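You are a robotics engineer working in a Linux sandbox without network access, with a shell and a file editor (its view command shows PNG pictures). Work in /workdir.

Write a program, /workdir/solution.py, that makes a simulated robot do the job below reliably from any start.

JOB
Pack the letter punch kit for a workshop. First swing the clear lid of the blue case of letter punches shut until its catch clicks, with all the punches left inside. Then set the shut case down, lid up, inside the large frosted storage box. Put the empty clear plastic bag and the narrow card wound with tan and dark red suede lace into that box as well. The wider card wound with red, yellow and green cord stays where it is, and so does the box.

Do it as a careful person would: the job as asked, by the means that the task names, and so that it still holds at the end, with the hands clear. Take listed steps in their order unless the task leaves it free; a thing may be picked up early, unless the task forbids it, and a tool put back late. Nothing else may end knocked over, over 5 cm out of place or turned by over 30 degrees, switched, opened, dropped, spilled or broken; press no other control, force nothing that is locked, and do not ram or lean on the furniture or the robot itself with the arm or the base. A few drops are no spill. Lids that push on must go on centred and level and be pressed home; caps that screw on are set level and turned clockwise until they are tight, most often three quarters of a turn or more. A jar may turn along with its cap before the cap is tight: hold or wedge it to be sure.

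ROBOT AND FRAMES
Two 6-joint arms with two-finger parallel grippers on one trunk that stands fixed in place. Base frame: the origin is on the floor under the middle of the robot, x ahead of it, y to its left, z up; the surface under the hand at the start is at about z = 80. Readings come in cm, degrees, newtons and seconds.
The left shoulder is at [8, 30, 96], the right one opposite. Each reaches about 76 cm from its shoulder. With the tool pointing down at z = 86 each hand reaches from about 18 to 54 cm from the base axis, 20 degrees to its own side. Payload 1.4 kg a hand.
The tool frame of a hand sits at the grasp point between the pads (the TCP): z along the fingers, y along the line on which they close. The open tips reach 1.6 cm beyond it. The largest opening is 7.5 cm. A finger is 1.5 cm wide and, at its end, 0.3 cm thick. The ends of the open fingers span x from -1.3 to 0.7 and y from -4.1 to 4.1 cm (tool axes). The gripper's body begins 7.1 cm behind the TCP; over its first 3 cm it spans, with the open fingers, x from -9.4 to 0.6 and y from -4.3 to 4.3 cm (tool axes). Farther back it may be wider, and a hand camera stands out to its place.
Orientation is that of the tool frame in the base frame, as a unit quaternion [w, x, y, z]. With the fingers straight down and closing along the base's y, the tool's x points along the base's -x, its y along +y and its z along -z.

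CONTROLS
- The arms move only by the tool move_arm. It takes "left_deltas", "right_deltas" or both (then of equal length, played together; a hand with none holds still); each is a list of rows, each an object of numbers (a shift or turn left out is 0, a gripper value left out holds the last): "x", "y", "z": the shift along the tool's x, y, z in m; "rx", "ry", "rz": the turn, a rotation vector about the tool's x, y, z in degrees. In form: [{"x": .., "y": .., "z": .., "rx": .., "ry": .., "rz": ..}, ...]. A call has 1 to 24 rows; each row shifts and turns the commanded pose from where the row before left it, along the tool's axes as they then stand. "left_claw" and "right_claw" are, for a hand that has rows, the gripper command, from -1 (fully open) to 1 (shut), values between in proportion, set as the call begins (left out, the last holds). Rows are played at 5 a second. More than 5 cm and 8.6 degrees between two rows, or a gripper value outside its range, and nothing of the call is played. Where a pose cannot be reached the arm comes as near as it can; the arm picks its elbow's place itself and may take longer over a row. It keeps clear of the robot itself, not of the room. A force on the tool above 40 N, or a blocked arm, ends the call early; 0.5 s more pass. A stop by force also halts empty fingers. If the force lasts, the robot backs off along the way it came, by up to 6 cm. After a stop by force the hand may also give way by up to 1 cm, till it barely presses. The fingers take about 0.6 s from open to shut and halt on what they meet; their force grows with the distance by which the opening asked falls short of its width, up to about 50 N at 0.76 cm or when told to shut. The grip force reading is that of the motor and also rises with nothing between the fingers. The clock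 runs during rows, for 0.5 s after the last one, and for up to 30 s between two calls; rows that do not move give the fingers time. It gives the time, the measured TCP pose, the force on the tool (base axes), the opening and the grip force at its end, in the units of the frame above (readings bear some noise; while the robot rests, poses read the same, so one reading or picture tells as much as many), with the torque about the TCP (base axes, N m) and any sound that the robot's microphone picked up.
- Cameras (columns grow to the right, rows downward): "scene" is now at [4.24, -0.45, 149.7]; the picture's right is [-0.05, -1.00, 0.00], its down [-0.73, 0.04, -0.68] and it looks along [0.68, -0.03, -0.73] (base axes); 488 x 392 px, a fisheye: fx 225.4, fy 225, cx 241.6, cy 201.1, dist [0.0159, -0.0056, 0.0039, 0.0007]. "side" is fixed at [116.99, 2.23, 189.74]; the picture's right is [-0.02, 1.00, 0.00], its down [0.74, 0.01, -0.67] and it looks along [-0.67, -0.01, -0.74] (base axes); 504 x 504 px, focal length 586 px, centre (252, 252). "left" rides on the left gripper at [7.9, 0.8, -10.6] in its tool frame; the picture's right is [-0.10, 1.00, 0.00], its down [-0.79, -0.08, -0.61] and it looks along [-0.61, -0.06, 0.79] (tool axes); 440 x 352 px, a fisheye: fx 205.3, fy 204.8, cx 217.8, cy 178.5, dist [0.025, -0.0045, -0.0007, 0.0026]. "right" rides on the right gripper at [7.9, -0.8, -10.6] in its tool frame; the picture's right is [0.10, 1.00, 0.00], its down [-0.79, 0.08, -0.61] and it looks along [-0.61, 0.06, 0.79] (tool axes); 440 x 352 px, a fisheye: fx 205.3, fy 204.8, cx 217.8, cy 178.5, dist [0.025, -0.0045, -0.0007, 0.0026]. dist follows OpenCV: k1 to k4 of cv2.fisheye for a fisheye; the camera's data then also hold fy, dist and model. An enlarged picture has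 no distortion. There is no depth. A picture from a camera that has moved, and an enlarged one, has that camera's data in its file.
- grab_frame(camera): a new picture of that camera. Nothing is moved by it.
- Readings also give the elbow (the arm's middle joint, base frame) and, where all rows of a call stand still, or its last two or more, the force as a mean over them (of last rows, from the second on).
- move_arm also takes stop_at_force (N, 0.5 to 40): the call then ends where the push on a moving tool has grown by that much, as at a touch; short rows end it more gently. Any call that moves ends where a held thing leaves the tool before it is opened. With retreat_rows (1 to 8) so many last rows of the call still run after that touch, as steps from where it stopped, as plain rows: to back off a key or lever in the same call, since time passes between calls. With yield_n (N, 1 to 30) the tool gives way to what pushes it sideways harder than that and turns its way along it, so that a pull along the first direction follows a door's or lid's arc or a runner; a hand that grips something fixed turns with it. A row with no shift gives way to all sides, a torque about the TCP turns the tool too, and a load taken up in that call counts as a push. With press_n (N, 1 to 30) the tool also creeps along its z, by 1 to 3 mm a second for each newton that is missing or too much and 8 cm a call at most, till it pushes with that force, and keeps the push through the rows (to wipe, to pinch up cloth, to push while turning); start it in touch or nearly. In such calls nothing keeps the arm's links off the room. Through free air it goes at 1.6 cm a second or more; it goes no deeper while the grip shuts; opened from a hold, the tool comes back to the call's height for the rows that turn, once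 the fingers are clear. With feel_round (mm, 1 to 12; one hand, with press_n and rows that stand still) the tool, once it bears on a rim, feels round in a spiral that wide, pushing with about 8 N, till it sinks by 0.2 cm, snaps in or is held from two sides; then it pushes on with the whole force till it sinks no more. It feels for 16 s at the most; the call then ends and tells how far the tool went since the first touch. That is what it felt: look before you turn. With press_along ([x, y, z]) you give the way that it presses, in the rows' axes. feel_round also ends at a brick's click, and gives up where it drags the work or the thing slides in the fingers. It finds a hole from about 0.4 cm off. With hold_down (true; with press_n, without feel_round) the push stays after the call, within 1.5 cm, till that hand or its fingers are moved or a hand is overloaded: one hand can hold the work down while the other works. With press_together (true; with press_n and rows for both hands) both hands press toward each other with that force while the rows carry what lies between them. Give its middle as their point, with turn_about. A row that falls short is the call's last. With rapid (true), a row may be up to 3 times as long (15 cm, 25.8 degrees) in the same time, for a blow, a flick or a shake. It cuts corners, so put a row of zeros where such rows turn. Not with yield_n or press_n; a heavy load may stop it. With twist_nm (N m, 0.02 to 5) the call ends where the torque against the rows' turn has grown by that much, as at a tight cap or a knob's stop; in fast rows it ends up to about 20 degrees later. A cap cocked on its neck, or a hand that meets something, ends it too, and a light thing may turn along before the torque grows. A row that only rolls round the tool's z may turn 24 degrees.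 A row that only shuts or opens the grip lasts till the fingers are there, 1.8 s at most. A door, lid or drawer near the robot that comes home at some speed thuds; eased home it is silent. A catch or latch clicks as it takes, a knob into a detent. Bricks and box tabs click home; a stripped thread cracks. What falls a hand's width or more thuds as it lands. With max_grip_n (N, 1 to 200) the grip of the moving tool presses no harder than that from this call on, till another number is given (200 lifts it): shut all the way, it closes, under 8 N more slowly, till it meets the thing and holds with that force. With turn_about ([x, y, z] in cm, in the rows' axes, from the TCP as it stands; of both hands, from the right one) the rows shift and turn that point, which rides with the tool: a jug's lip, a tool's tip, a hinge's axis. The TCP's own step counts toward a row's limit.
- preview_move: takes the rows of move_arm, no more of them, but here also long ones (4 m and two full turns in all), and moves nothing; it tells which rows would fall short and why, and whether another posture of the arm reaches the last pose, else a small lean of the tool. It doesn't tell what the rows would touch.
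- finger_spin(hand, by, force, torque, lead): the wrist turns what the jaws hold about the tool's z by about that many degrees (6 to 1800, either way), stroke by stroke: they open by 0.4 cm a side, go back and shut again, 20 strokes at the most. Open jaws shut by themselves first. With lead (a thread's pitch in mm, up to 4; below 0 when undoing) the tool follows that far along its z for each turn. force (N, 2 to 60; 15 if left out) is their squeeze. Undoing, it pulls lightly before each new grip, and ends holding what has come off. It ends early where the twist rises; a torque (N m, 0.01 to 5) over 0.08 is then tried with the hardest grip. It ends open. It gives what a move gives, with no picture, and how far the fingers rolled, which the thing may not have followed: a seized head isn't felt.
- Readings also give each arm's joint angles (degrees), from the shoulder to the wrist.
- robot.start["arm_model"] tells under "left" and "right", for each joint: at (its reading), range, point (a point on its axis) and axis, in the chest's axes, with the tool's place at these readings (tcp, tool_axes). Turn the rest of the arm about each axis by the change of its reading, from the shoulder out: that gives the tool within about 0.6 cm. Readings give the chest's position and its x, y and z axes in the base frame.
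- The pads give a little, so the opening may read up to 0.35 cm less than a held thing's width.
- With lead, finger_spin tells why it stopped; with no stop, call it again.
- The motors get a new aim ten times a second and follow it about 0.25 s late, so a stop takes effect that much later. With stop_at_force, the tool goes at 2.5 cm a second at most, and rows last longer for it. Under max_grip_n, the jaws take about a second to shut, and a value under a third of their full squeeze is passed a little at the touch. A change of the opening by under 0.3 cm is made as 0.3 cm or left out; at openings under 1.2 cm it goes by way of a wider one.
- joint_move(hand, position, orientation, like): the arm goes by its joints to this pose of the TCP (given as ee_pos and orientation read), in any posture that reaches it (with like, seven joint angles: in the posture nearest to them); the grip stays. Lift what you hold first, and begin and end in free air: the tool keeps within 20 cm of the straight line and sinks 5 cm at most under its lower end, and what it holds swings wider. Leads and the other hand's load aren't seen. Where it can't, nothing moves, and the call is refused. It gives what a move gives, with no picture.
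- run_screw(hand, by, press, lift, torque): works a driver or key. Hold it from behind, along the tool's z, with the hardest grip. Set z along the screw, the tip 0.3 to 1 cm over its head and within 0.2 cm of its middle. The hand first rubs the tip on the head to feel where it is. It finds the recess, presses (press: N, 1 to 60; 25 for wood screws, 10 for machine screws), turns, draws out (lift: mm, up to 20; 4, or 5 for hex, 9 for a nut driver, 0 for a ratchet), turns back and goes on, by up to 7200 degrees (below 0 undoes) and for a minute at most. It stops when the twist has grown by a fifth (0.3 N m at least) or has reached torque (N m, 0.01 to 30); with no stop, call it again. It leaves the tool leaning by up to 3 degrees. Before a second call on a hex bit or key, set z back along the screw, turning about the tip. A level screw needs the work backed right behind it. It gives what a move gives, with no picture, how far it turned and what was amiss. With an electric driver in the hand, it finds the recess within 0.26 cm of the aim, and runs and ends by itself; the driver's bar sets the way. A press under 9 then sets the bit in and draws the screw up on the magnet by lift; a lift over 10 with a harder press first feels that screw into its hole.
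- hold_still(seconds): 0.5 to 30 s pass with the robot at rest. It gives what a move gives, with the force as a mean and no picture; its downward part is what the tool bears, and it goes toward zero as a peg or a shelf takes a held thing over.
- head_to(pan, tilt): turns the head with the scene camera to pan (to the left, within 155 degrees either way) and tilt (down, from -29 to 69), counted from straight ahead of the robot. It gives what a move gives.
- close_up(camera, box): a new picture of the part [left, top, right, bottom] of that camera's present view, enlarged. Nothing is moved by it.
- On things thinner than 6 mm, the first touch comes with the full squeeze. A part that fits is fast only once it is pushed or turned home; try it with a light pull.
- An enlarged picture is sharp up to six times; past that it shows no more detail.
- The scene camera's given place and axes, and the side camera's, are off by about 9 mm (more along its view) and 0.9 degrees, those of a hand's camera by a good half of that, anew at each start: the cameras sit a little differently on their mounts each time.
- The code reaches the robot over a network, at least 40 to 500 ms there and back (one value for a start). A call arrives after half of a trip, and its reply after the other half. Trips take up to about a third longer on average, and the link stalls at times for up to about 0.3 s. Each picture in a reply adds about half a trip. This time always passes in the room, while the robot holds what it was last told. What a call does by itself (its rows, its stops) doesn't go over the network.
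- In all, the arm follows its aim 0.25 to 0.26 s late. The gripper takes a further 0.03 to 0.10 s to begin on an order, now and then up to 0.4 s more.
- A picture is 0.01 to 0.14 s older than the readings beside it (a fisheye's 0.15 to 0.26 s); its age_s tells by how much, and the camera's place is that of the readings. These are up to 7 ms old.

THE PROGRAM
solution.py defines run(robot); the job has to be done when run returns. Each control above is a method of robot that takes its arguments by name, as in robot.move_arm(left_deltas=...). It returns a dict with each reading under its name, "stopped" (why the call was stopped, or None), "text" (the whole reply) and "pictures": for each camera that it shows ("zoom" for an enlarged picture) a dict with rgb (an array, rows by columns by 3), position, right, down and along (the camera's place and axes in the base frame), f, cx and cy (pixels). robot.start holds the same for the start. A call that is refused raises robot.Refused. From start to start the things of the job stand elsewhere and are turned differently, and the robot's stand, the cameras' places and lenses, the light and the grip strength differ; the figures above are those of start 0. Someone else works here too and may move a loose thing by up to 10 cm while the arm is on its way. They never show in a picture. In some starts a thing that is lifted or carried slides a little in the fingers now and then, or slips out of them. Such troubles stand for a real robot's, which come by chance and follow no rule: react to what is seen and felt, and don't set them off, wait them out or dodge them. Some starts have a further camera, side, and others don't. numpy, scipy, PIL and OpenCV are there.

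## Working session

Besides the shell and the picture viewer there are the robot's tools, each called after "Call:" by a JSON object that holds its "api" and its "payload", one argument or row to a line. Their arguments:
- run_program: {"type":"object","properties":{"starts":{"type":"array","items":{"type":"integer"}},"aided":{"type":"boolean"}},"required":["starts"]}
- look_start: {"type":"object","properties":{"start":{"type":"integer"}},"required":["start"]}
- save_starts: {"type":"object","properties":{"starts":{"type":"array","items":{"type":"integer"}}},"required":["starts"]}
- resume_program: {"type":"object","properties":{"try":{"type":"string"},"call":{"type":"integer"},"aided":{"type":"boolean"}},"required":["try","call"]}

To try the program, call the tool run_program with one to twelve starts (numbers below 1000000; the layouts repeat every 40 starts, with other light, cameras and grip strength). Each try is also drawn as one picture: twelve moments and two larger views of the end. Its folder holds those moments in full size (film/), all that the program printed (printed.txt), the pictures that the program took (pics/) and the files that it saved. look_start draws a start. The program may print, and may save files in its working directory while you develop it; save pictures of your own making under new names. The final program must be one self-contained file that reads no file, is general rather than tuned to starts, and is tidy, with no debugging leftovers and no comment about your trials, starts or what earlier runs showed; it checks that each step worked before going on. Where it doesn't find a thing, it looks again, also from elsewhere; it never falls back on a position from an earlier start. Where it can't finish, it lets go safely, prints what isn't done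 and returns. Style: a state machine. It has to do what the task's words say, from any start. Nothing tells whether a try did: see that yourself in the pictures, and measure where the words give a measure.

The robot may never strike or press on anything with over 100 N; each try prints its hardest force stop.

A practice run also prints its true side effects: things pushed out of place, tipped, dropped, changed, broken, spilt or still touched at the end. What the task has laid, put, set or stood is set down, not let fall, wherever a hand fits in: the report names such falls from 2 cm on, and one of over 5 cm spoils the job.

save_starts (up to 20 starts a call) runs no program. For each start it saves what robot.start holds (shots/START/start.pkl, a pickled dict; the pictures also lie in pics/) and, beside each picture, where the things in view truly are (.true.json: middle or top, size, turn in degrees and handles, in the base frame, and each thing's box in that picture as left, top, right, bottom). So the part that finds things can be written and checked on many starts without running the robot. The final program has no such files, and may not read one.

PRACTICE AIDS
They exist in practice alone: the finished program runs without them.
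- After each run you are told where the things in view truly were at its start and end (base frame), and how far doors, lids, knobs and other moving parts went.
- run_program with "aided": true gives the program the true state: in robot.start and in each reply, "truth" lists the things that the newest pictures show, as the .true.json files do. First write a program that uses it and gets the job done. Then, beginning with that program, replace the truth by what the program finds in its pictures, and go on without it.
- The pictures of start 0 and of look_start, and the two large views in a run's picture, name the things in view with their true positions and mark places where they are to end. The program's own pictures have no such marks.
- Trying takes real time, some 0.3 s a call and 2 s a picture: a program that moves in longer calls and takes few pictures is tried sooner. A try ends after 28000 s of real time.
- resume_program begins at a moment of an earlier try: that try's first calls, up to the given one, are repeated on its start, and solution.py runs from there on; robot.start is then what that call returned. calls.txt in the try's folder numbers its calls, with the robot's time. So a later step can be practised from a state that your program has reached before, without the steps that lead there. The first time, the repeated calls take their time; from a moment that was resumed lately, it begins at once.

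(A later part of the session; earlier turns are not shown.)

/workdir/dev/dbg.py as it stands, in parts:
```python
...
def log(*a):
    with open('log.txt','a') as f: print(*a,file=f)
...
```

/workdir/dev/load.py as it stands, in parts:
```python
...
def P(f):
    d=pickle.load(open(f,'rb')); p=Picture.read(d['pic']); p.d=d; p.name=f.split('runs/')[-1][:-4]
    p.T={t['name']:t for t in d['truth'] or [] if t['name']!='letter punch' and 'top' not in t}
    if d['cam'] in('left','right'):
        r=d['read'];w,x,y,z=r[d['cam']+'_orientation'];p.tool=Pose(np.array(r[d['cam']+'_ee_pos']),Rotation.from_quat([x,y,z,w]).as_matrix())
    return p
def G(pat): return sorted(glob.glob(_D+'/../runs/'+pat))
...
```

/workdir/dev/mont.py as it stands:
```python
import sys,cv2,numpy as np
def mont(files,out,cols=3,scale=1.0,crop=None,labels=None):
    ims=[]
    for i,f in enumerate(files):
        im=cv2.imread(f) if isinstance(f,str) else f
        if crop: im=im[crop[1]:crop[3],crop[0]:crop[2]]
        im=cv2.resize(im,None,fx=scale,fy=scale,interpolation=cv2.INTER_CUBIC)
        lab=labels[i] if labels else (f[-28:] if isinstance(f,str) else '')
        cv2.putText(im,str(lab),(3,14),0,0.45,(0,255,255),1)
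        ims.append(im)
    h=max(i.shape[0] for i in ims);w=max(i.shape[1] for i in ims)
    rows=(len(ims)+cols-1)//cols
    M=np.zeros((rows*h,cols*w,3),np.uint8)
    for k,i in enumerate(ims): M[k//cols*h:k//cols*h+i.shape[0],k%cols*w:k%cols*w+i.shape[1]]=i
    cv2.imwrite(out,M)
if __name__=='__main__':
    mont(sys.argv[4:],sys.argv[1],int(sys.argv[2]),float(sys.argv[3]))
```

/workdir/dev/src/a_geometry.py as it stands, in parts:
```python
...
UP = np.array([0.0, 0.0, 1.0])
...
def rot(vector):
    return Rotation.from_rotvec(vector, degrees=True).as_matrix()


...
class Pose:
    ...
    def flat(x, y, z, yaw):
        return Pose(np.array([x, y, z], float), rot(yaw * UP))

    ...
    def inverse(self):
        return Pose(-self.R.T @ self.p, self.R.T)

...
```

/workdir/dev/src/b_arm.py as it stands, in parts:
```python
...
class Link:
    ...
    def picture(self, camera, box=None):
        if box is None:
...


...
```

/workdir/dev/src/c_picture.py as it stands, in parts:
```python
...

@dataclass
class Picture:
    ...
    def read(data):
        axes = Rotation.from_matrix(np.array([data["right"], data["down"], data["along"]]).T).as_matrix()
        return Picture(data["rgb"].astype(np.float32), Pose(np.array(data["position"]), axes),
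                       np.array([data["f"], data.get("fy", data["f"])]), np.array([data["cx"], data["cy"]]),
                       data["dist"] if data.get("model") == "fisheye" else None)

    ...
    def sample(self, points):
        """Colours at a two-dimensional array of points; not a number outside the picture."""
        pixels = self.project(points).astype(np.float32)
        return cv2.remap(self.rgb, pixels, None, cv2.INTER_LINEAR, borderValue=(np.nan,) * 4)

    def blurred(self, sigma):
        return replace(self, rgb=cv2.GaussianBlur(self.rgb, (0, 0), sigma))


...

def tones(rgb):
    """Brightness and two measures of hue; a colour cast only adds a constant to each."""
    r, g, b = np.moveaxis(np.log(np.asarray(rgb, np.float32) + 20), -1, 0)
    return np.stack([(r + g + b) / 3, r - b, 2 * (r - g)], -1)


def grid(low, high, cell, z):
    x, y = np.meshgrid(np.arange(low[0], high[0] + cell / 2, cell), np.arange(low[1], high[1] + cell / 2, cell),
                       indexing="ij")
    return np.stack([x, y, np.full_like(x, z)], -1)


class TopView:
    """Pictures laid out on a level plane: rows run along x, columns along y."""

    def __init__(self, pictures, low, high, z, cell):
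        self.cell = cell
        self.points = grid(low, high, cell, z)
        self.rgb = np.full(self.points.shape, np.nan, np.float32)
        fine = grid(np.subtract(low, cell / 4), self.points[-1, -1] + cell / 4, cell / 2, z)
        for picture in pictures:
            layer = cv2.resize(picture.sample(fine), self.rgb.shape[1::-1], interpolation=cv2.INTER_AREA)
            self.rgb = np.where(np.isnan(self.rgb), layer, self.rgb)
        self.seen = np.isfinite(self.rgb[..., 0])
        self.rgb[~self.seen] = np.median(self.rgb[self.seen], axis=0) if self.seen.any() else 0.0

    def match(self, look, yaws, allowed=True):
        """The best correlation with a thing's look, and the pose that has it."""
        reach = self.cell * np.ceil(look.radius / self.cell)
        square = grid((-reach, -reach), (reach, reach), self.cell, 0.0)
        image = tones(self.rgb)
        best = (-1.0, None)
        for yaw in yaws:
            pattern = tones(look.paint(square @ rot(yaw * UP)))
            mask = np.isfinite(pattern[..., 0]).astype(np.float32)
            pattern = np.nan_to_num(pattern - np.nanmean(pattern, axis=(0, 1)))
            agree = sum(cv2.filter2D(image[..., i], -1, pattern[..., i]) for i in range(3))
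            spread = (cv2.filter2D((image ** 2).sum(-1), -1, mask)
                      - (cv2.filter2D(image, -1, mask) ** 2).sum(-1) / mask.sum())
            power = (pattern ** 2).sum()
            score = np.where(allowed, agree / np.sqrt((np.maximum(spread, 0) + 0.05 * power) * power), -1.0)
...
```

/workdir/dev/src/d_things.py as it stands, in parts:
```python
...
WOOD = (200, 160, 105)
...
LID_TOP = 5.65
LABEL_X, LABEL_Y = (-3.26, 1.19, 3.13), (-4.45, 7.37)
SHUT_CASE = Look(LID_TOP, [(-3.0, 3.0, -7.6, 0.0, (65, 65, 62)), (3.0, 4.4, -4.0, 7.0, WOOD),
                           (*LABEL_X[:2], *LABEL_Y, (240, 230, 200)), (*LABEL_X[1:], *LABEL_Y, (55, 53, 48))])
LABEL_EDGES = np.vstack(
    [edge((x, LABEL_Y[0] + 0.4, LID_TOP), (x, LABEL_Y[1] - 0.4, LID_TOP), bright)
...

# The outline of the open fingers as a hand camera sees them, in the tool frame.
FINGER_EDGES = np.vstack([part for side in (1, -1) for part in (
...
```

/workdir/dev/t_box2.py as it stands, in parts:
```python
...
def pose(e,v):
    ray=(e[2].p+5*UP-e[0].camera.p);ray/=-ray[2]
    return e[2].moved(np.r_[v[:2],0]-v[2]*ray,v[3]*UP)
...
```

```bash
cd /workdir/dev
cat > t_card0.py <<'E'
from load import *
ims=[];ims2=[]
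for d in (G('010_*')+G('009_*'))[:12]:
    z=P(glob.glob(d+'/p017_*')[0]);t=z.T['suede lace card'];q=Pose.flat(*t['centre'][:2],80,t['yaw'])
    ims.append(np.nan_to_num(z.sample(q(grid((-6,-8),(6,8),0.05,2.0))))[:,:,::-1].astype(np.uint8))
for d in (G('010_*'))[:12:3]:
    z=P(glob.glob(d+'/p014_*')[0]);t=z.T['letter punch case'];q=Pose.flat(*t['centre'][:2],80,t['yaw']+90)@Pose.flat(.2,0,0,0)
    ims.append(np.nan_to_num(z.sample(q(grid((-8,-11),(12,11),0.07,5.0))))[::-1,::-1,::-1].astype(np.uint8))
mont(ims,'../view/a.png',4,1.3,labels=['']*24)
E
python3 t_card0.py
```

```text
(no output)
```

View /workdir/view/a.png

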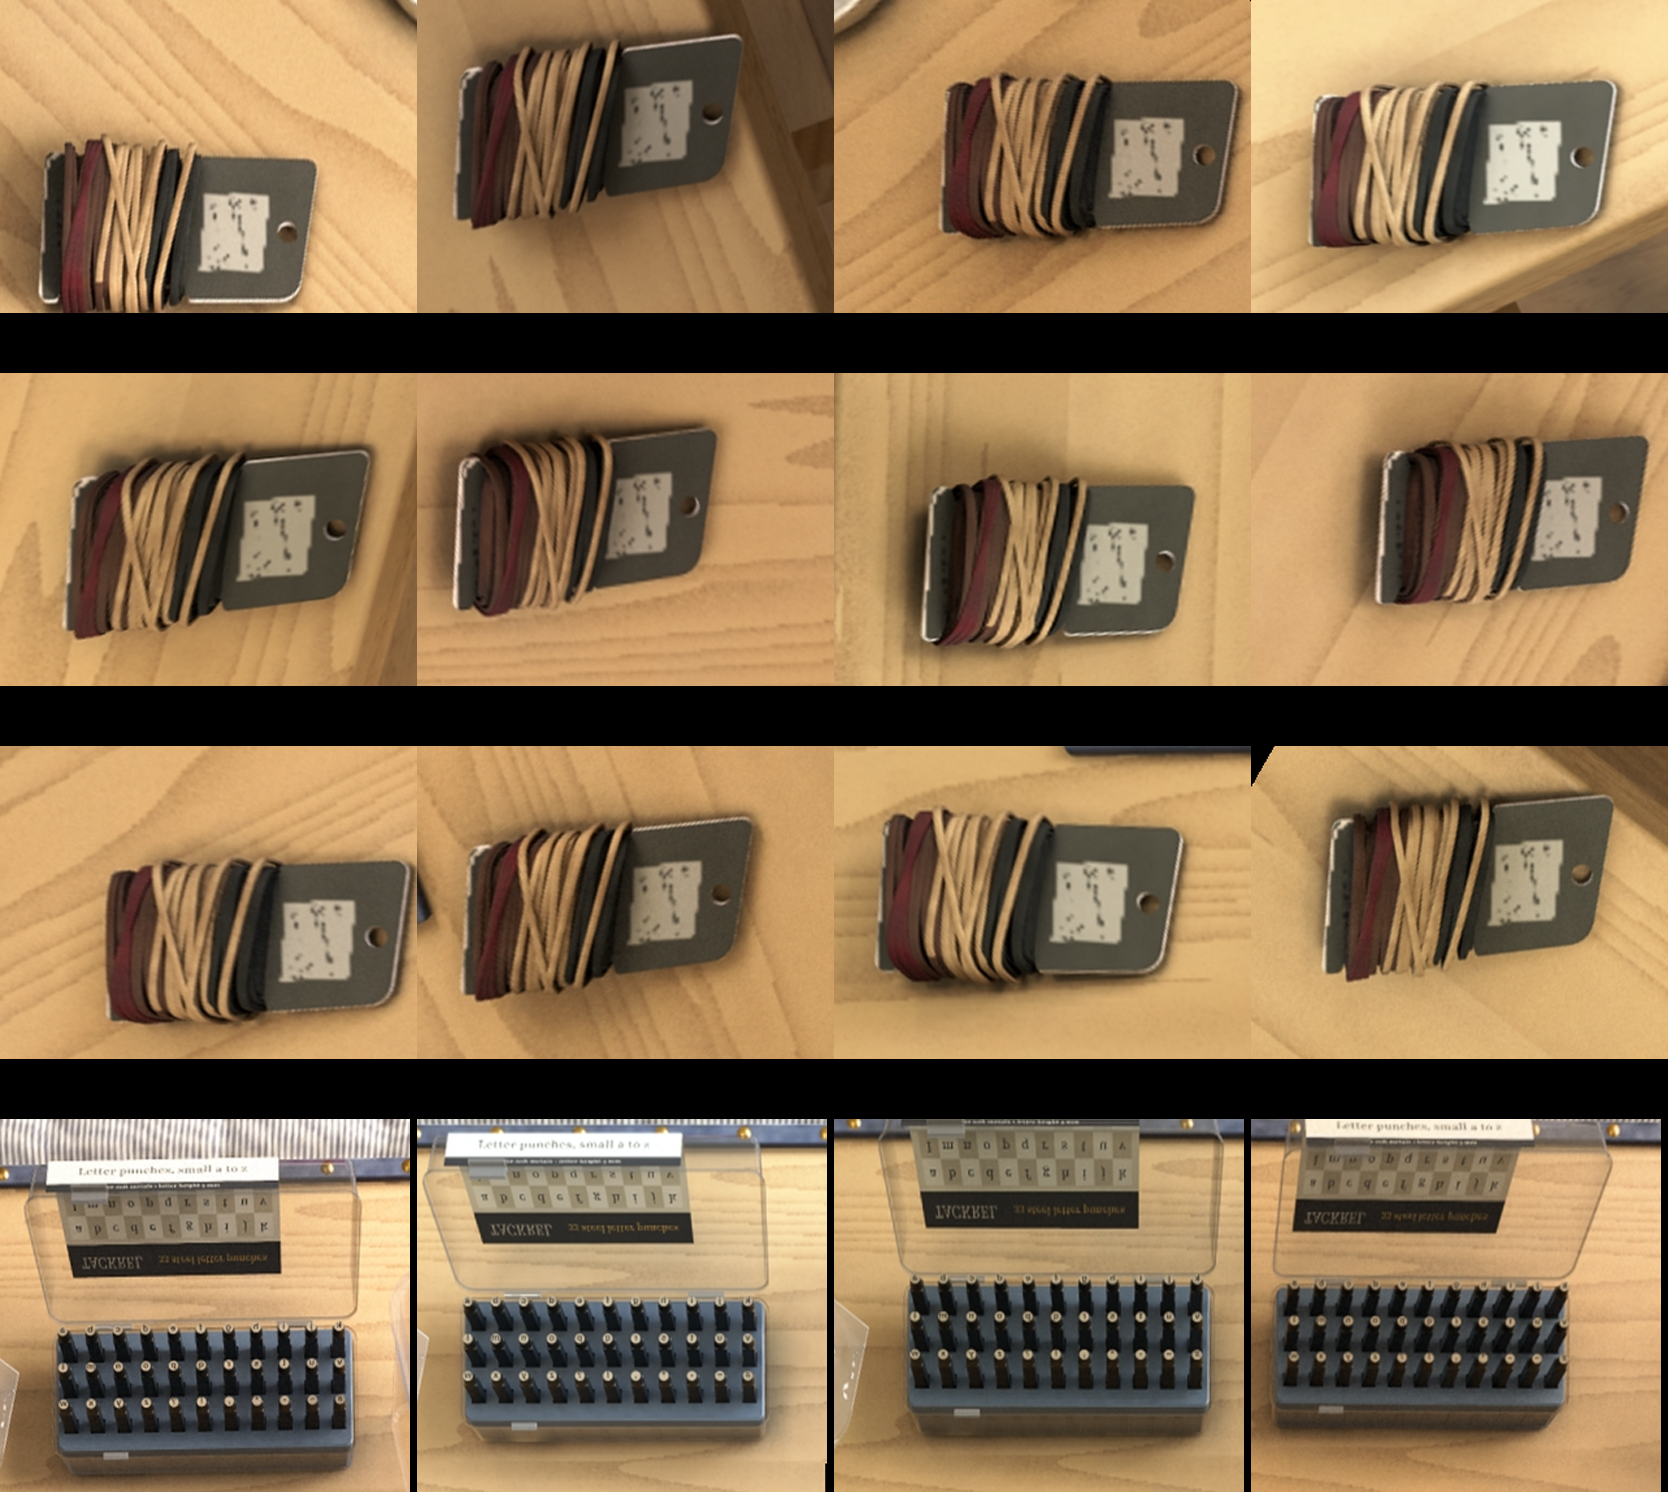

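```bash
cd /workdir/dev; python3 - <<'E'
s=open('src/c_picture.py').read()
i=s.index('def tones(rgb)')
s=s[:i]+'''def tones(rgb):
    """Brightness and two measures of hue; a colour cast only adds a constant to each."""
    r, g, b = np.moveaxis(np.log(np.asarray(rgb, np.float32) + 20), -1, 0)
    return np.stack([(r + g + b) / 3, r - b, 2 * (r - g)], -1)


def grid(low, high, cell, z):
    x, y = np.meshgrid(*(np.arange(a, b + cell / 2, cell) for a, b in zip(low[:2], high[:2])), indexing="ij")
    return np.stack([x, y, np.full_like(x, z)], -1)


def top_view(picture, points):
    """The tones of a picture at a grid of points, smoothed to the grid's cell."""
    middle = points[len(points) // 2, points.shape[1] // 2]
    cell = picture.focal[0] * (points[1, 0, 0] - points[0, 0, 0]) / np.linalg.norm(middle - picture.camera.p)
    return tones(picture.blurred(0.4 * cell).sample(points))


class Look:
    """A thing seen from above, made of level patches (x0, x1, y0, y1, z, colour); later ones cover earlier."""

    def __init__(self, *patches):
        bounds = np.array([patch[:4] for patch in patches])
        points = grid(bounds[:, ::2].min(0) + 0.1, bounds[:, 1::2].max(0), 0.2, np.nan).reshape(-1, 3)
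        colours = np.zeros_like(points)
        for x0, x1, y0, y1, z, colour in patches:
            covered = ((points[:, :2] >= (x0, y0)) & (points[:, :2] < (x1, y1))).all(1)
            points[covered, 2], colours[covered] = z, colour
        used = np.isfinite(points[:, 2])
        self.points, self.tones = points[used], tones(colours[used])
        self.tones -= self.tones.mean(0)
        self.z = float(np.median(self.points[:, 2]))

    def search(self, picture, low, high, floor, count=1, cell=0.5):
        """The places between two corners that are most like the thing, each the best of its neighbourhood."""
        reach = int(np.linalg.norm(self.points[:, :2], axis=1).max() / cell) + 8
        points = grid(np.subtract(low[:2], reach * cell), np.add(high[:2], reach * cell), cell, floor + self.z)
        image = top_view(picture, points)
        image = np.nan_to_num(image - np.nanmedian(image, axis=(0, 1)))
        ray = points.mean((0, 1)) - picture.camera.p
        yaws, scores = np.arange(0, 360, 8), []
        for yaw in yaws:
            turned = self.points @ rot(yaw * UP).T
            flat = turned[:, :2] - (turned[:, 2:] - self.z) * np.clip(ray[:2] / ray[2], -1, 1)
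            cells = tuple(np.clip(np.round(flat / cell).astype(int) + reach, 0, 2 * reach).T)
            weight, pattern = np.zeros((2 * reach + 1,) * 2), np.zeros((2 * reach + 1,) * 2 + (3,))
            np.add.at(weight, cells, 1.0)
            np.add.at(pattern, cells, self.tones)
            agree = sum(cv2.filter2D(image[..., i], -1, pattern[..., i]) for i in range(3))
            spread = (cv2.filter2D((image ** 2).sum(-1), -1, weight)
                      - (cv2.filter2D(image, -1, weight) ** 2).sum(-1) / weight.sum())
            scores.append(self.correlation(agree, spread)[reach:-reach, reach:-reach])
        best = np.max(scores, 0)
        peaks = np.argwhere(best == ndimage.maximum_filter(best, int(8 / cell)))
        peaks = peaks[np.argsort(-best[tuple(peaks.T)])[:count]]
        return [Pose.flat(*points[i + reach, j + reach, :2], floor, yaws[np.argmax([s[i, j] for s in scores])])
                for i, j in peaks]

    def correlation(self, agree, spread):
        power = (self.tones ** 2).sum()
        return agree / np.sqrt((np.maximum(spread, 0) + 0.05 * power) * power)

    def refine(self, picture, pose):
        """The correlation and the pose after shifting and turning it in its own plane to fit best."""
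        smooth = picture.blurred(0.15 * picture.focal[0] / np.linalg.norm(pose.p - picture.camera.p))

        def moved(change):
            return pose @ Pose.flat(change[0], change[1], 0.0, 8 * change[2])

        def misfit(change):
            seen = tones(smooth.sample(moved(change)(self.points)[None]))[0]
            seen = np.nan_to_num(seen - np.nan_to_num(seen).sum(0) / max(np.isfinite(seen[:, 0]).sum(), 1))
            return -self.correlation((seen * self.tones).sum(), (seen ** 2).sum())

        fit = climb(misfit, 3, 0.5)
        return -float(fit.fun), moved(fit.x)


def climb(misfit, count, step):
    return optimize.minimize(misfit, np.zeros(count), method="Nelder-Mead", options=dict(
        initial_simplex=step * (np.vstack([np.zeros(count), np.eye(count)]) - 0.25), xatol=0.02, fatol=1e-3))
'''
open('src/c_picture.py','w').write(s)
s=open('src/d_things.py').read()
i=s.index('@dataclass');j=s.index('WOOD =')
s=s[:i]+s[j:]
i=s.index('SHUT_CASE =');j=s.index('LABEL_EDGES =')
s=s[:i]+'''SHUT_CASE = Look((-3.0, 3.0, -7.6, 0.0, 4.6, (65, 65, 62)), (3.0, 4.4, -4.0, 7.0, LID_TOP, WOOD),
                 (*LABEL_X[:2], *LABEL_Y, LID_TOP, (240, 230, 200)), (*LABEL_X[1:], *LABEL_Y, LID_TOP, (55, 53, 48)))
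OPEN_CASE = Look((-6.0, 5.0, -10.0, 10.0, 1.8, WOOD), (-4.0, 3.6, -8.4, 8.4, 1.8, (55, 58, 60)),
                 (6.7, 8.2, -4.4, 7.3, 9.0, (240, 230, 200)))
'''+s[j:]
s=s.replace('''# The outline of the open''','''# The narrow card: dark red, tan and black lace, then a grey tab with a pale label toward its y.
LACE_CARD = Look((-4.2, 4.2, -6.4, 6.4, 1.4, WOOD), (-2.9, 2.9, -5.3, 5.3, 1.2, (80, 76, 60)),
                 (-1.3, 1.7, 1.2, 3.9, 1.2, (170, 160, 130)), (-3.0, 3.0, -4.9, -3.0, 2.1, (85, 45, 35)),
                 (-3.0, 3.0, -3.0, -0.7, 2.2, (165, 120, 75)), (-3.0, 3.0, -0.7, 0.8, 2.1, (65, 55, 42)))

# The outline of the open''')
open('src/d_things.py','w').write(s)
E
cat > t_card.py <<'E'
from load import *
acc=[];off=[]
for d in (G('010_*')+G('009_*')):
    full=P(glob.glob(d+'/p010_*')[0]);z=P(glob.glob(d+'/p017_*')[0]);t=z.T['suede lace card'];q=Pose.flat(*t['centre'][:2],80,t['yaw']);t0=time.time()
    c=LACE_CARD.search(full,(22,-70),(66,68),80,3);t1=time.time();rs=[LACE_CARD.refine(full,k) for k in c]
    s,r=LACE_CARD.refine(z,rs[0][1]);e=q.inverse()@r;off.append([*e.p[:2],e.yaw])
    o=f'{d[-7:]} card {[round(a,2) for a,b in rs]} zoom {s:.2f} {(r.p-q.p).round(1)[:2]} {e.yaw:.0f} {t1-t0:.1f}s'
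    acc.append([np.nan_to_num(z.sample(r(grid((-5,-7),(5,7),0.025,h)))) for h in(1.2,2.2)])
    z=P(glob.glob(d+'/p014_*')[0]);t=z.T['letter punch case'];q=Pose.flat(*t['centre'][:2],80,t['yaw']+90)@Pose.flat(.2,0,0,0)
    c=OPEN_CASE.search(full,(22,-70),(66,68),80,3);rs=[OPEN_CASE.refine(full,k) for k in c];s,r=OPEN_CASE.refine(z,rs[0][1]);sf=OPEN_CASE.refine(z,r@Pose.flat(0,0,0,180))[0]
    c=SHUT_CASE.search(full,(22,-70),(66,68),80,1)
    print(o,f'| open {[round(a,2) for a,b in rs]} zoom {s:.2f} flip {sf:.2f} {(r.p-q.p).round(1)[:2]} {r.yaw:.0f} shut {SHUT_CASE.refine(full,c[0])[0]:.2f}')
print(np.mean(off,0),np.std(off,0))
a=np.hstack(np.mean(acc,0))[:,:,::-1].astype(np.uint8).copy()
for k in (0,561): a[::4,k:k+561:40]=(0,255,0)
a[::40,::4]=(0,255,0);cv2.imwrite('../view/a.png',a)
E
python3 t_card.py
```

```text
_start1 card [0.72, 0.46, 0.42] zoom 0.69 [-2.5 -0.9] 2 1.2s | open [0.83, 0.57, 0.42] zoom 0.77 flip 0.65 [-1.1  0.3] 1 shut 0.62
start10 card [0.68, 0.44, 0.43] zoom 0.68 [ 0.9 -1.1] 2 1.1s | open [0.84, 0.42, 0.41] zoom 0.76 flip 0.65 [ 1.6 -0.3] 0 shut 0.68
start11 card [0.73, 0.43, 0.4] zoom 0.74 [-0.5 -1.1] 3 1.0s | open [0.83, 0.44, 0.44] zoom 0.80 flip 0.70 [ 0.8 -0.7] 1 shut 0.65
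start13 card [0.72, 0.44, 0.43] zoom 0.70 [-0.   0.7] 5 1.1s | open [0.84, 0.59, 0.37] zoom 0.79 flip 0.68 [0.5 0.9] -0 shut 0.62
start14 card [0.69, 0.44, 0.44] zoom 0.68 [0.  0.6] -1 1.1s | open [0.86, 0.6, 0.48] zoom 0.81 flip 0.71 [-0.6  1. ] -2 shut 0.62
_start2 card [0.66, 0.44, 0.42] zoom 0.66 [-0.5 -1. ] -0 1.1s | open [0.86, 0.58, 0.43] zoom 0.79 flip 0.68 [ 1.1 -0.4] 1 shut 0.63
start21 card [0.7, 0.42, 0.42] zoom 0.69 [ 0.9 -0.9] 0 1.0s | open [0.83, 0.41, 0.4] zoom 0.77 flip 0.66 [ 2.  -0.9] -0 shut 0.61
start22 card [0.72, 0.43, 0.42] zoom 0.71 [1.9 1.6] 2 1.1s | open [0.85, 0.6, 0.43] zoom 0.79 flip 0.70 [2.4 1.3] -0 shut 0.61
start23 card [0.73, 0.44, 0.44] zoom 0.73 [-1.7 -0.4] 3 1.1s | open [0.86, 0.59, 0.41] zoom 0.81 flip 0.70 [0.  0.2] 1 shut 0.59
_start3 card [0.7, 0.53, 0.44] zoom 0.72 [1.1 0.1] 3 1.1s | open [0.83, 0.57, 0.44] zoom 0.78 flip 0.67 [1.3 1.4] -0 shut 0.61
_start4 card [0.74, 0.44, 0.43] zoom 0.70 [0.4 1.1] 1 1.1s | open [0.85, 0.58, 0.46] zoom 0.80 flip 0.69 [0.6 1.3] -1 shut 0.62
_start6 card [0.73, 0.43, 0.43] zoom 0.73 [-0.7 -0.1] -1 1.1s | open [0.85, 0.6, 0.49] zoom 0.80 flip 0.69 [ 0.  -0.4] -1 shut 0.64
_start0 card [0.65, 0.46, 0.43] zoom 0.67 [0.  0.8] 1 1.1s | open [0.83, 0.6, 0.4] zoom 0.76 flip 0.64 [0.4 0.2] -1 shut 0.68
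[ 1.95012147e-01 -5.13727934e-04  1.47069334e+00] [0.89239979 1.1318911  1.64725503]
```

View /workdir/view/a.png

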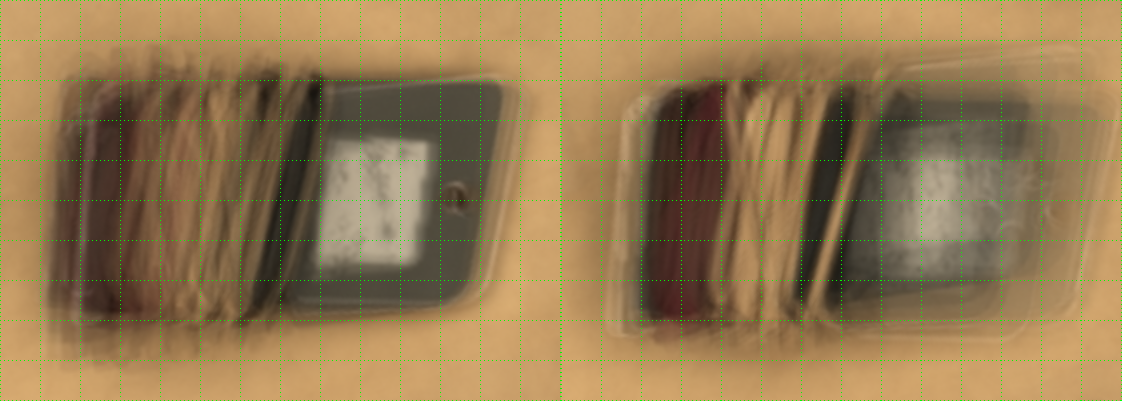

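```bash
cd /workdir; wc -l dev/src/*.py dev/*.py
```

```text
   74 dev/src/a_geometry.py
  214 dev/src/b_arm.py
  172 dev/src/c_picture.py
   39 dev/src/d_things.py
  227 dev/src/e_plan.py
  185 dev/src/f_job.py
   41 dev/aid.py
   31 dev/cal1.py
   21 dev/cal2.py
  105 dev/core.py
   35 dev/dbg.py
   16 dev/e1.py
   20 dev/e2.py
   29 dev/e3.py
   22 dev/e4.py
   12 dev/e5.py
   19 dev/e6.py
   36 dev/load.py
   17 dev/mont.py
    4 dev/pm.py
   14 dev/reach.py
   12 dev/summ.py
   40 dev/t_box.py
    8 dev/t_box0.py
   24 dev/t_box2.py
   16 dev/t_card.py
    9 dev/t_card0.py
   31 dev/t_fing.py
   12 dev/t_kin.py
   15 dev/t_lab2.py
   19 dev/t_label.py
   16 dev/t_plan.py
   11 dev/t_top.py
 1546 total
```

```bash
cd /workdir/dev; cat src/a_geometry.py src/b_arm.py
```

```text
from collections import Counter
from dataclasses import dataclass, field, replace
from enum import Enum, auto

import cv2
import numpy as np
from scipy import ndimage, optimize
from scipy.spatial.transform import Rotation

# All lengths are in cm and all angles in degrees, in the base frame unless said otherwise.
TABLE_Z = 80.0
TRAVEL_Z = 96.0
UP = np.array([0.0, 0.0, 1.0])
FINGERS_DOWN = np.diag([-1.0, 1.0, -1.0])


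# ---------------------------------------------------------------- geometry

def rot(vector):
    return Rotation.from_rotvec(vector, degrees=True).as_matrix()


def rotvec(matrix):
    return Rotation.from_matrix(matrix).as_rotvec(degrees=True)


def heading(yaw):
    return np.array([np.cos(np.radians(yaw)), np.sin(np.radians(yaw)), 0.0])


def azimuth(vector):
    return float(np.degrees(np.arctan2(vector[1], vector[0])))


def wrap(angle, period=360.0):
    return (angle + period / 2) % period - period / 2


def tool_axes(yaw, tilt=0.0):
    """Fingers down with the hand camera facing along yaw, then tipped forward by tilt."""
    return rot(yaw * UP) @ rot([0.0, -tilt, 0.0]) @ FINGERS_DOWN


@dataclass
class Pose:
    p: np.ndarray
    R: np.ndarray = field(default_factory=lambda: np.eye(3))

    @staticmethod
    def flat(x, y, z, yaw):
        return Pose(np.array([x, y, z], float), rot(yaw * UP))

    @property
    def yaw(self):
        return azimuth(self.R[:, 0])

    @property
    def slope(self):
        return float(np.degrees(np.arccos(np.clip(self.R[2, 2], -1, 1))))

    def __call__(self, points):
        return np.asarray(points, float) @ self.R.T + self.p

    def __matmul__(self, other):
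        return Pose(self(other.p), self.R @ other.R)

    def inverse(self):
        return Pose(-self.R.T @ self.p, self.R.T)

    def moved(self, shift, turn=(0.0, 0.0, 0.0)):
        return Pose(self.p + shift, rot(turn) @ self.R)

    def toward(self, other, share):
        return self.moved(share * (other.p - self.p), share * rotvec(other.R @ self.R.T))


# ---------------------------------------------------------------- arms

class Kinematics:
    """A base turn, three parallel pitch joints, a side swing and a roll."""

    def __init__(self, model, chest):
        used = [i for i, axis in enumerate(model["axis"]) if any(axis)]
        self.at = np.array(model["at"])[used]
        self.low, self.high = np.array(model["range"])[used].T
        self.points = np.array(model["point"])[used] + chest
        self.axes = np.array(model["axis"])[used]
        self.axes /= np.linalg.norm(self.axes, axis=1, keepdims=True)
        self.tool = Pose(np.array(model["tcp"]) + chest,
                         Rotation.from_matrix(np.array(model["tool_axes"]).T).as_matrix())
        self.base = self.points[0]
        wrist = self.points[5] + self.axes[5] * ((self.points[4] - self.points[5]) @ self.axes[5])
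        self.wrist = self.tool.inverse()(wrist)
        bearing, hand, swing, roll, centre = self._split(self.tool.p, self.tool.R)
        outward = heading(np.degrees(bearing))
        shoulder, elbow, joint = [(q - self.base) @ outward + 1j * q[2] for q in self.points[1:4]]
        self.shoulder = shoulder
        self.lengths = np.abs([elbow - shoulder, joint - elbow, centre - joint])
        self.signs = np.sign([self.axes[0, 2], 1, 1, 1, self.axes[4] @ outward,
                              self.axes[5] @ self.tool.R[:, 2]])
        self.offsets = self.at - self.signs * self._angles(self.tool.p, self.tool.R)

    def _split(self, p, R):
        wrist = p + R @ self.wrist - self.base * [1, 1, 0]
        bearing = np.arctan2(wrist[..., 1], wrist[..., 0])
        c, s = np.cos(bearing)[..., None], np.sin(bearing)[..., None]
        out, side = c * R[..., 0, :] + s * R[..., 1, :], c * R[..., 1, :] - s * R[..., 0, :]
        hand = np.arctan2(R[..., 2, 2], out[..., 2])
        hand = np.where(hand > np.pi / 2, hand - 2 * np.pi, hand)
        centre = np.hypot(wrist[..., 0], wrist[..., 1]) + 1j * wrist[..., 2]
        return bearing, hand, np.arcsin(np.clip(side[..., 2], -1, 1)), np.arctan2(side[..., 0], side[..., 1]), centre

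    def _angles(self, p, R):
        bearing, hand, swing, roll, centre = self._split(p, R)
        upper, fore, last = self.lengths
        span = centre - last * np.exp(1j * hand) - self.shoulder
        cosine = (np.abs(span) ** 2 - upper ** 2 - fore ** 2) / (2 * upper * fore)
        bend = np.arccos(np.clip(cosine, -1, 1))
        lift = np.angle(span) + np.arctan2(fore * np.sin(bend), upper + fore * np.cos(bend))
        return np.degrees(np.stack([bearing, -lift, bend, lift - bend - hand, swing, roll], -1))

    def joints(self, p, R):
        return self.offsets + self.signs * self._angles(p, R)

    def margin(self, p, R):
        """Degrees that the joint nearest to a limit (or to a stretched elbow) has left."""
        q = self.joints(p, R)
        room = np.minimum(q - self.low, self.high - q)
        room[..., 2] = np.minimum(room[..., 2], self._angles(p, R)[..., 2] - 12.0)
        return room.min(-1)

    def pose(self, joints):
        chain = Pose(np.zeros(3))
        for axis, point, angle in zip(self.axes, self.points, joints - self.at):
            turn = rot(axis * angle)
            chain = chain @ Pose(point - turn @ point, turn)
        return chain @ self.tool

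    def leaned(self, pose, angle):
        """The pose with the fingers tipped away from the arm's base."""
        return pose.moved(0.0, angle * heading(azimuth(pose.p - self.base) - 90))

    def least_lean(self, pose, room=5.0, headroom=0.0):
        angles = np.arange(0.0, 62.0, 2.0)
        turns = rot(angles[:, None] * heading(azimuth(pose.p - self.base) - 90))
        fits = np.flatnonzero(self.margin(pose.p + headroom * UP, turns @ pose.R) >= room)
        return angles[fits[0]] if fits.size else None


class Link:
    """The robot's controls together with the latest readings."""

    def __init__(self, robot):
        self.robot = robot
        self.readings = robot.start
        self.clicks = 0

    def call(self, control, **arguments):
        reply = getattr(self.robot, control)(**arguments)
        if "clock" in reply:
            self.readings = reply
            self.clicks += any(line.startswith("heard") and "click" in line
                               for line in reply["text"].splitlines())
        return reply

    def picture(self, camera, box=None):
        if box is None:
            return Picture.read(self.call("grab_frame", camera=camera)["pictures"][camera])
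        return Picture.read(self.call("close_up", camera=camera, box=box)["pictures"]["zoom"])


class Hand:
    def __init__(self, link, side):
        self.link, self.side = link, side
        self.sign = 1 if side == "left" else -1
        self.arm = Kinematics(link.readings["arm_model"][side], np.array(link.readings["chest position"]))
        self.aim = self.pose
        self.rest = self.tucked(95.0 * self.sign)

    @property
    def pose(self):
        w, x, y, z = self.link.readings[self.side + "_orientation"]
        return Pose(np.array(self.link.readings[self.side + "_ee_pos"]),
                    Rotation.from_quat([x, y, z, w]).as_matrix())

    @property
    def width(self):
        return self.link.readings[self.side + "_width"]

    def tucked(self, bearing):
        """A pose close to the shoulder, in which the arm can turn without sweeping the bench."""
        return Pose(self.arm.base * [1, 1, 0] + 24 * heading(bearing) + 99 * UP, tool_axes(bearing))

    def _play(self, poses, still, **options):
        rows = []
        for pose in poses:
            step = self.aim.inverse() @ pose
            rows.append(dict(zip(("x", "y", "z", "rx", "ry", "rz"), map(float, [*step.p / 100, *rotvec(step.R)]))))
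            self.aim = pose
        reply = self.link.call("move_arm", **{self.side + "_deltas": rows + [{}] * still}, **options)
        if reply["stopped"]:
            self.aim = self.pose
        return not reply["stopped"]

    def follow(self, poses, speed=4.0, still=0, **options):
        """Go through the poses, easing in and out; speed is in cm a row. False if stopped."""
        way = [self.aim, *poses]
        costs = [max(np.linalg.norm(b.p - a.p) / speed,
                     np.linalg.norm(rotvec(b.R @ a.R.T)) / min(7.5, 3.5 * speed), 1e-6)
                 for a, b in zip(way, way[1:])]
        marks = np.r_[0.0, np.cumsum(costs)]
        calls = int(np.ceil(marks[-1] / 18))
        count = int(np.ceil(marks[-1] / calls + 1.6))
        pace = np.minimum(1.0, 0.4 * np.minimum(np.arange(1, count + 1), np.arange(count, 0, -1)))
        for call in range(calls):
            places = np.interp((call + np.cumsum(pace) / pace.sum()) * marks[-1] / calls, marks, range(len(way)))
            legs = np.minimum(places.astype(int), len(way) - 2)
            steps = [way[i].toward(way[i + 1], place - i) for i, place in zip(legs, places)]
            if not self._play(steps, still, **options):
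                return False
        return True

    def grip(self, opening, force=200):
        claw = float(np.clip(1 - opening / 3.75, -1, 1))
        self._play([], 6, **{self.side + "_claw": claw, "max_grip_n": force})
        return self.width

    def column(self, start, height, headroom=0.0):
        """Poses straight up from start, leaning outward just as much as the reach needs."""
        poses, lean = [], 0.0
        for z in np.linspace(start.p[2], height, int(abs(height - start.p[2]) / 1.5) + 2)[1:]:
            pose = Pose(np.r_[start.p[:2], z], start.R)
            lean = max(lean, self.arm.least_lean(pose, headroom=headroom) or 0.0)
            poses.append(self.arm.leaned(pose, lean))
        return poses

    def rise(self, height, **options):
        return self.aim.p[2] > height - 0.3 or self.follow(self.column(self.aim, height), **options)

    def swing(self, start, goal):
        """Poses from start to goal by the joints, never sagging between the two."""
        first, last = (self.arm.joints(pose.p, pose.R) for pose in (start, goal))
        poses = []
        for share in np.linspace(0, 1, 12)[1:-1]:
            pose = self.arm.pose(first + share * (last - first))
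            pose.p[2] = start.p[2] + share * (goal.p[2] - start.p[2])
            poses.append(pose)
        return poses + [goal]

    def travel(self, goal):
        """Go to a pose at travelling height; to and from the side of the robot the arm stays tucked."""
        self.rise(TRAVEL_Z)
        if self.aim is self.rest or goal is self.rest:
            outer = self.aim if goal is self.rest else goal
            bearing = min(self.sign * azimuth(outer.p - self.arm.base), 30.0) * self.sign
            corner = self.tucked(bearing)
            way = self.swing(self.aim, corner) + self.swing(corner, goal)
        else:
            way = self.swing(self.aim, goal)
        return self.follow(way, still=1)

    def park(self):
        if self.aim is not self.rest and self.travel(self.rest):
            self.aim = self.rest

    def nudge(self, goal):
        """Move the aim by what the readings show to be missing from goal."""
        pose = self.pose
        return self.follow([self.aim.moved(goal.p - pose.p, rotvec(goal.R @ pose.R.T))], speed=1.5, still=1)

    def settle(self, goal, tolerance=0.1):
        for _ in range(4):
            if np.linalg.norm(goal.p - self.pose.p) < tolerance or not self.nudge(goal):
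                break

    @property
    def lag(self):
        """How far the hand stands above its aim: it grows as the hand comes to bear on something."""
        return self.pose.p[2] - self.aim.p[2]

    def lower(self, goal, bearing):
        """Sink to goal in corrected steps, till it is there or the lag passes bearing; gives the height left."""
        start = self.pose.p[2]
        steps = max(1, int(np.ceil((start - goal.p[2]) / 1.0)))
        for z in [*np.linspace(start, goal.p[2], steps + 1)[1:], goal.p[2]]:
            if not self.nudge(goal.moved((z - goal.p[2]) * UP)) or self.lag > bearing:
                break
        return self.pose.p[2] - goal.p[2]
```

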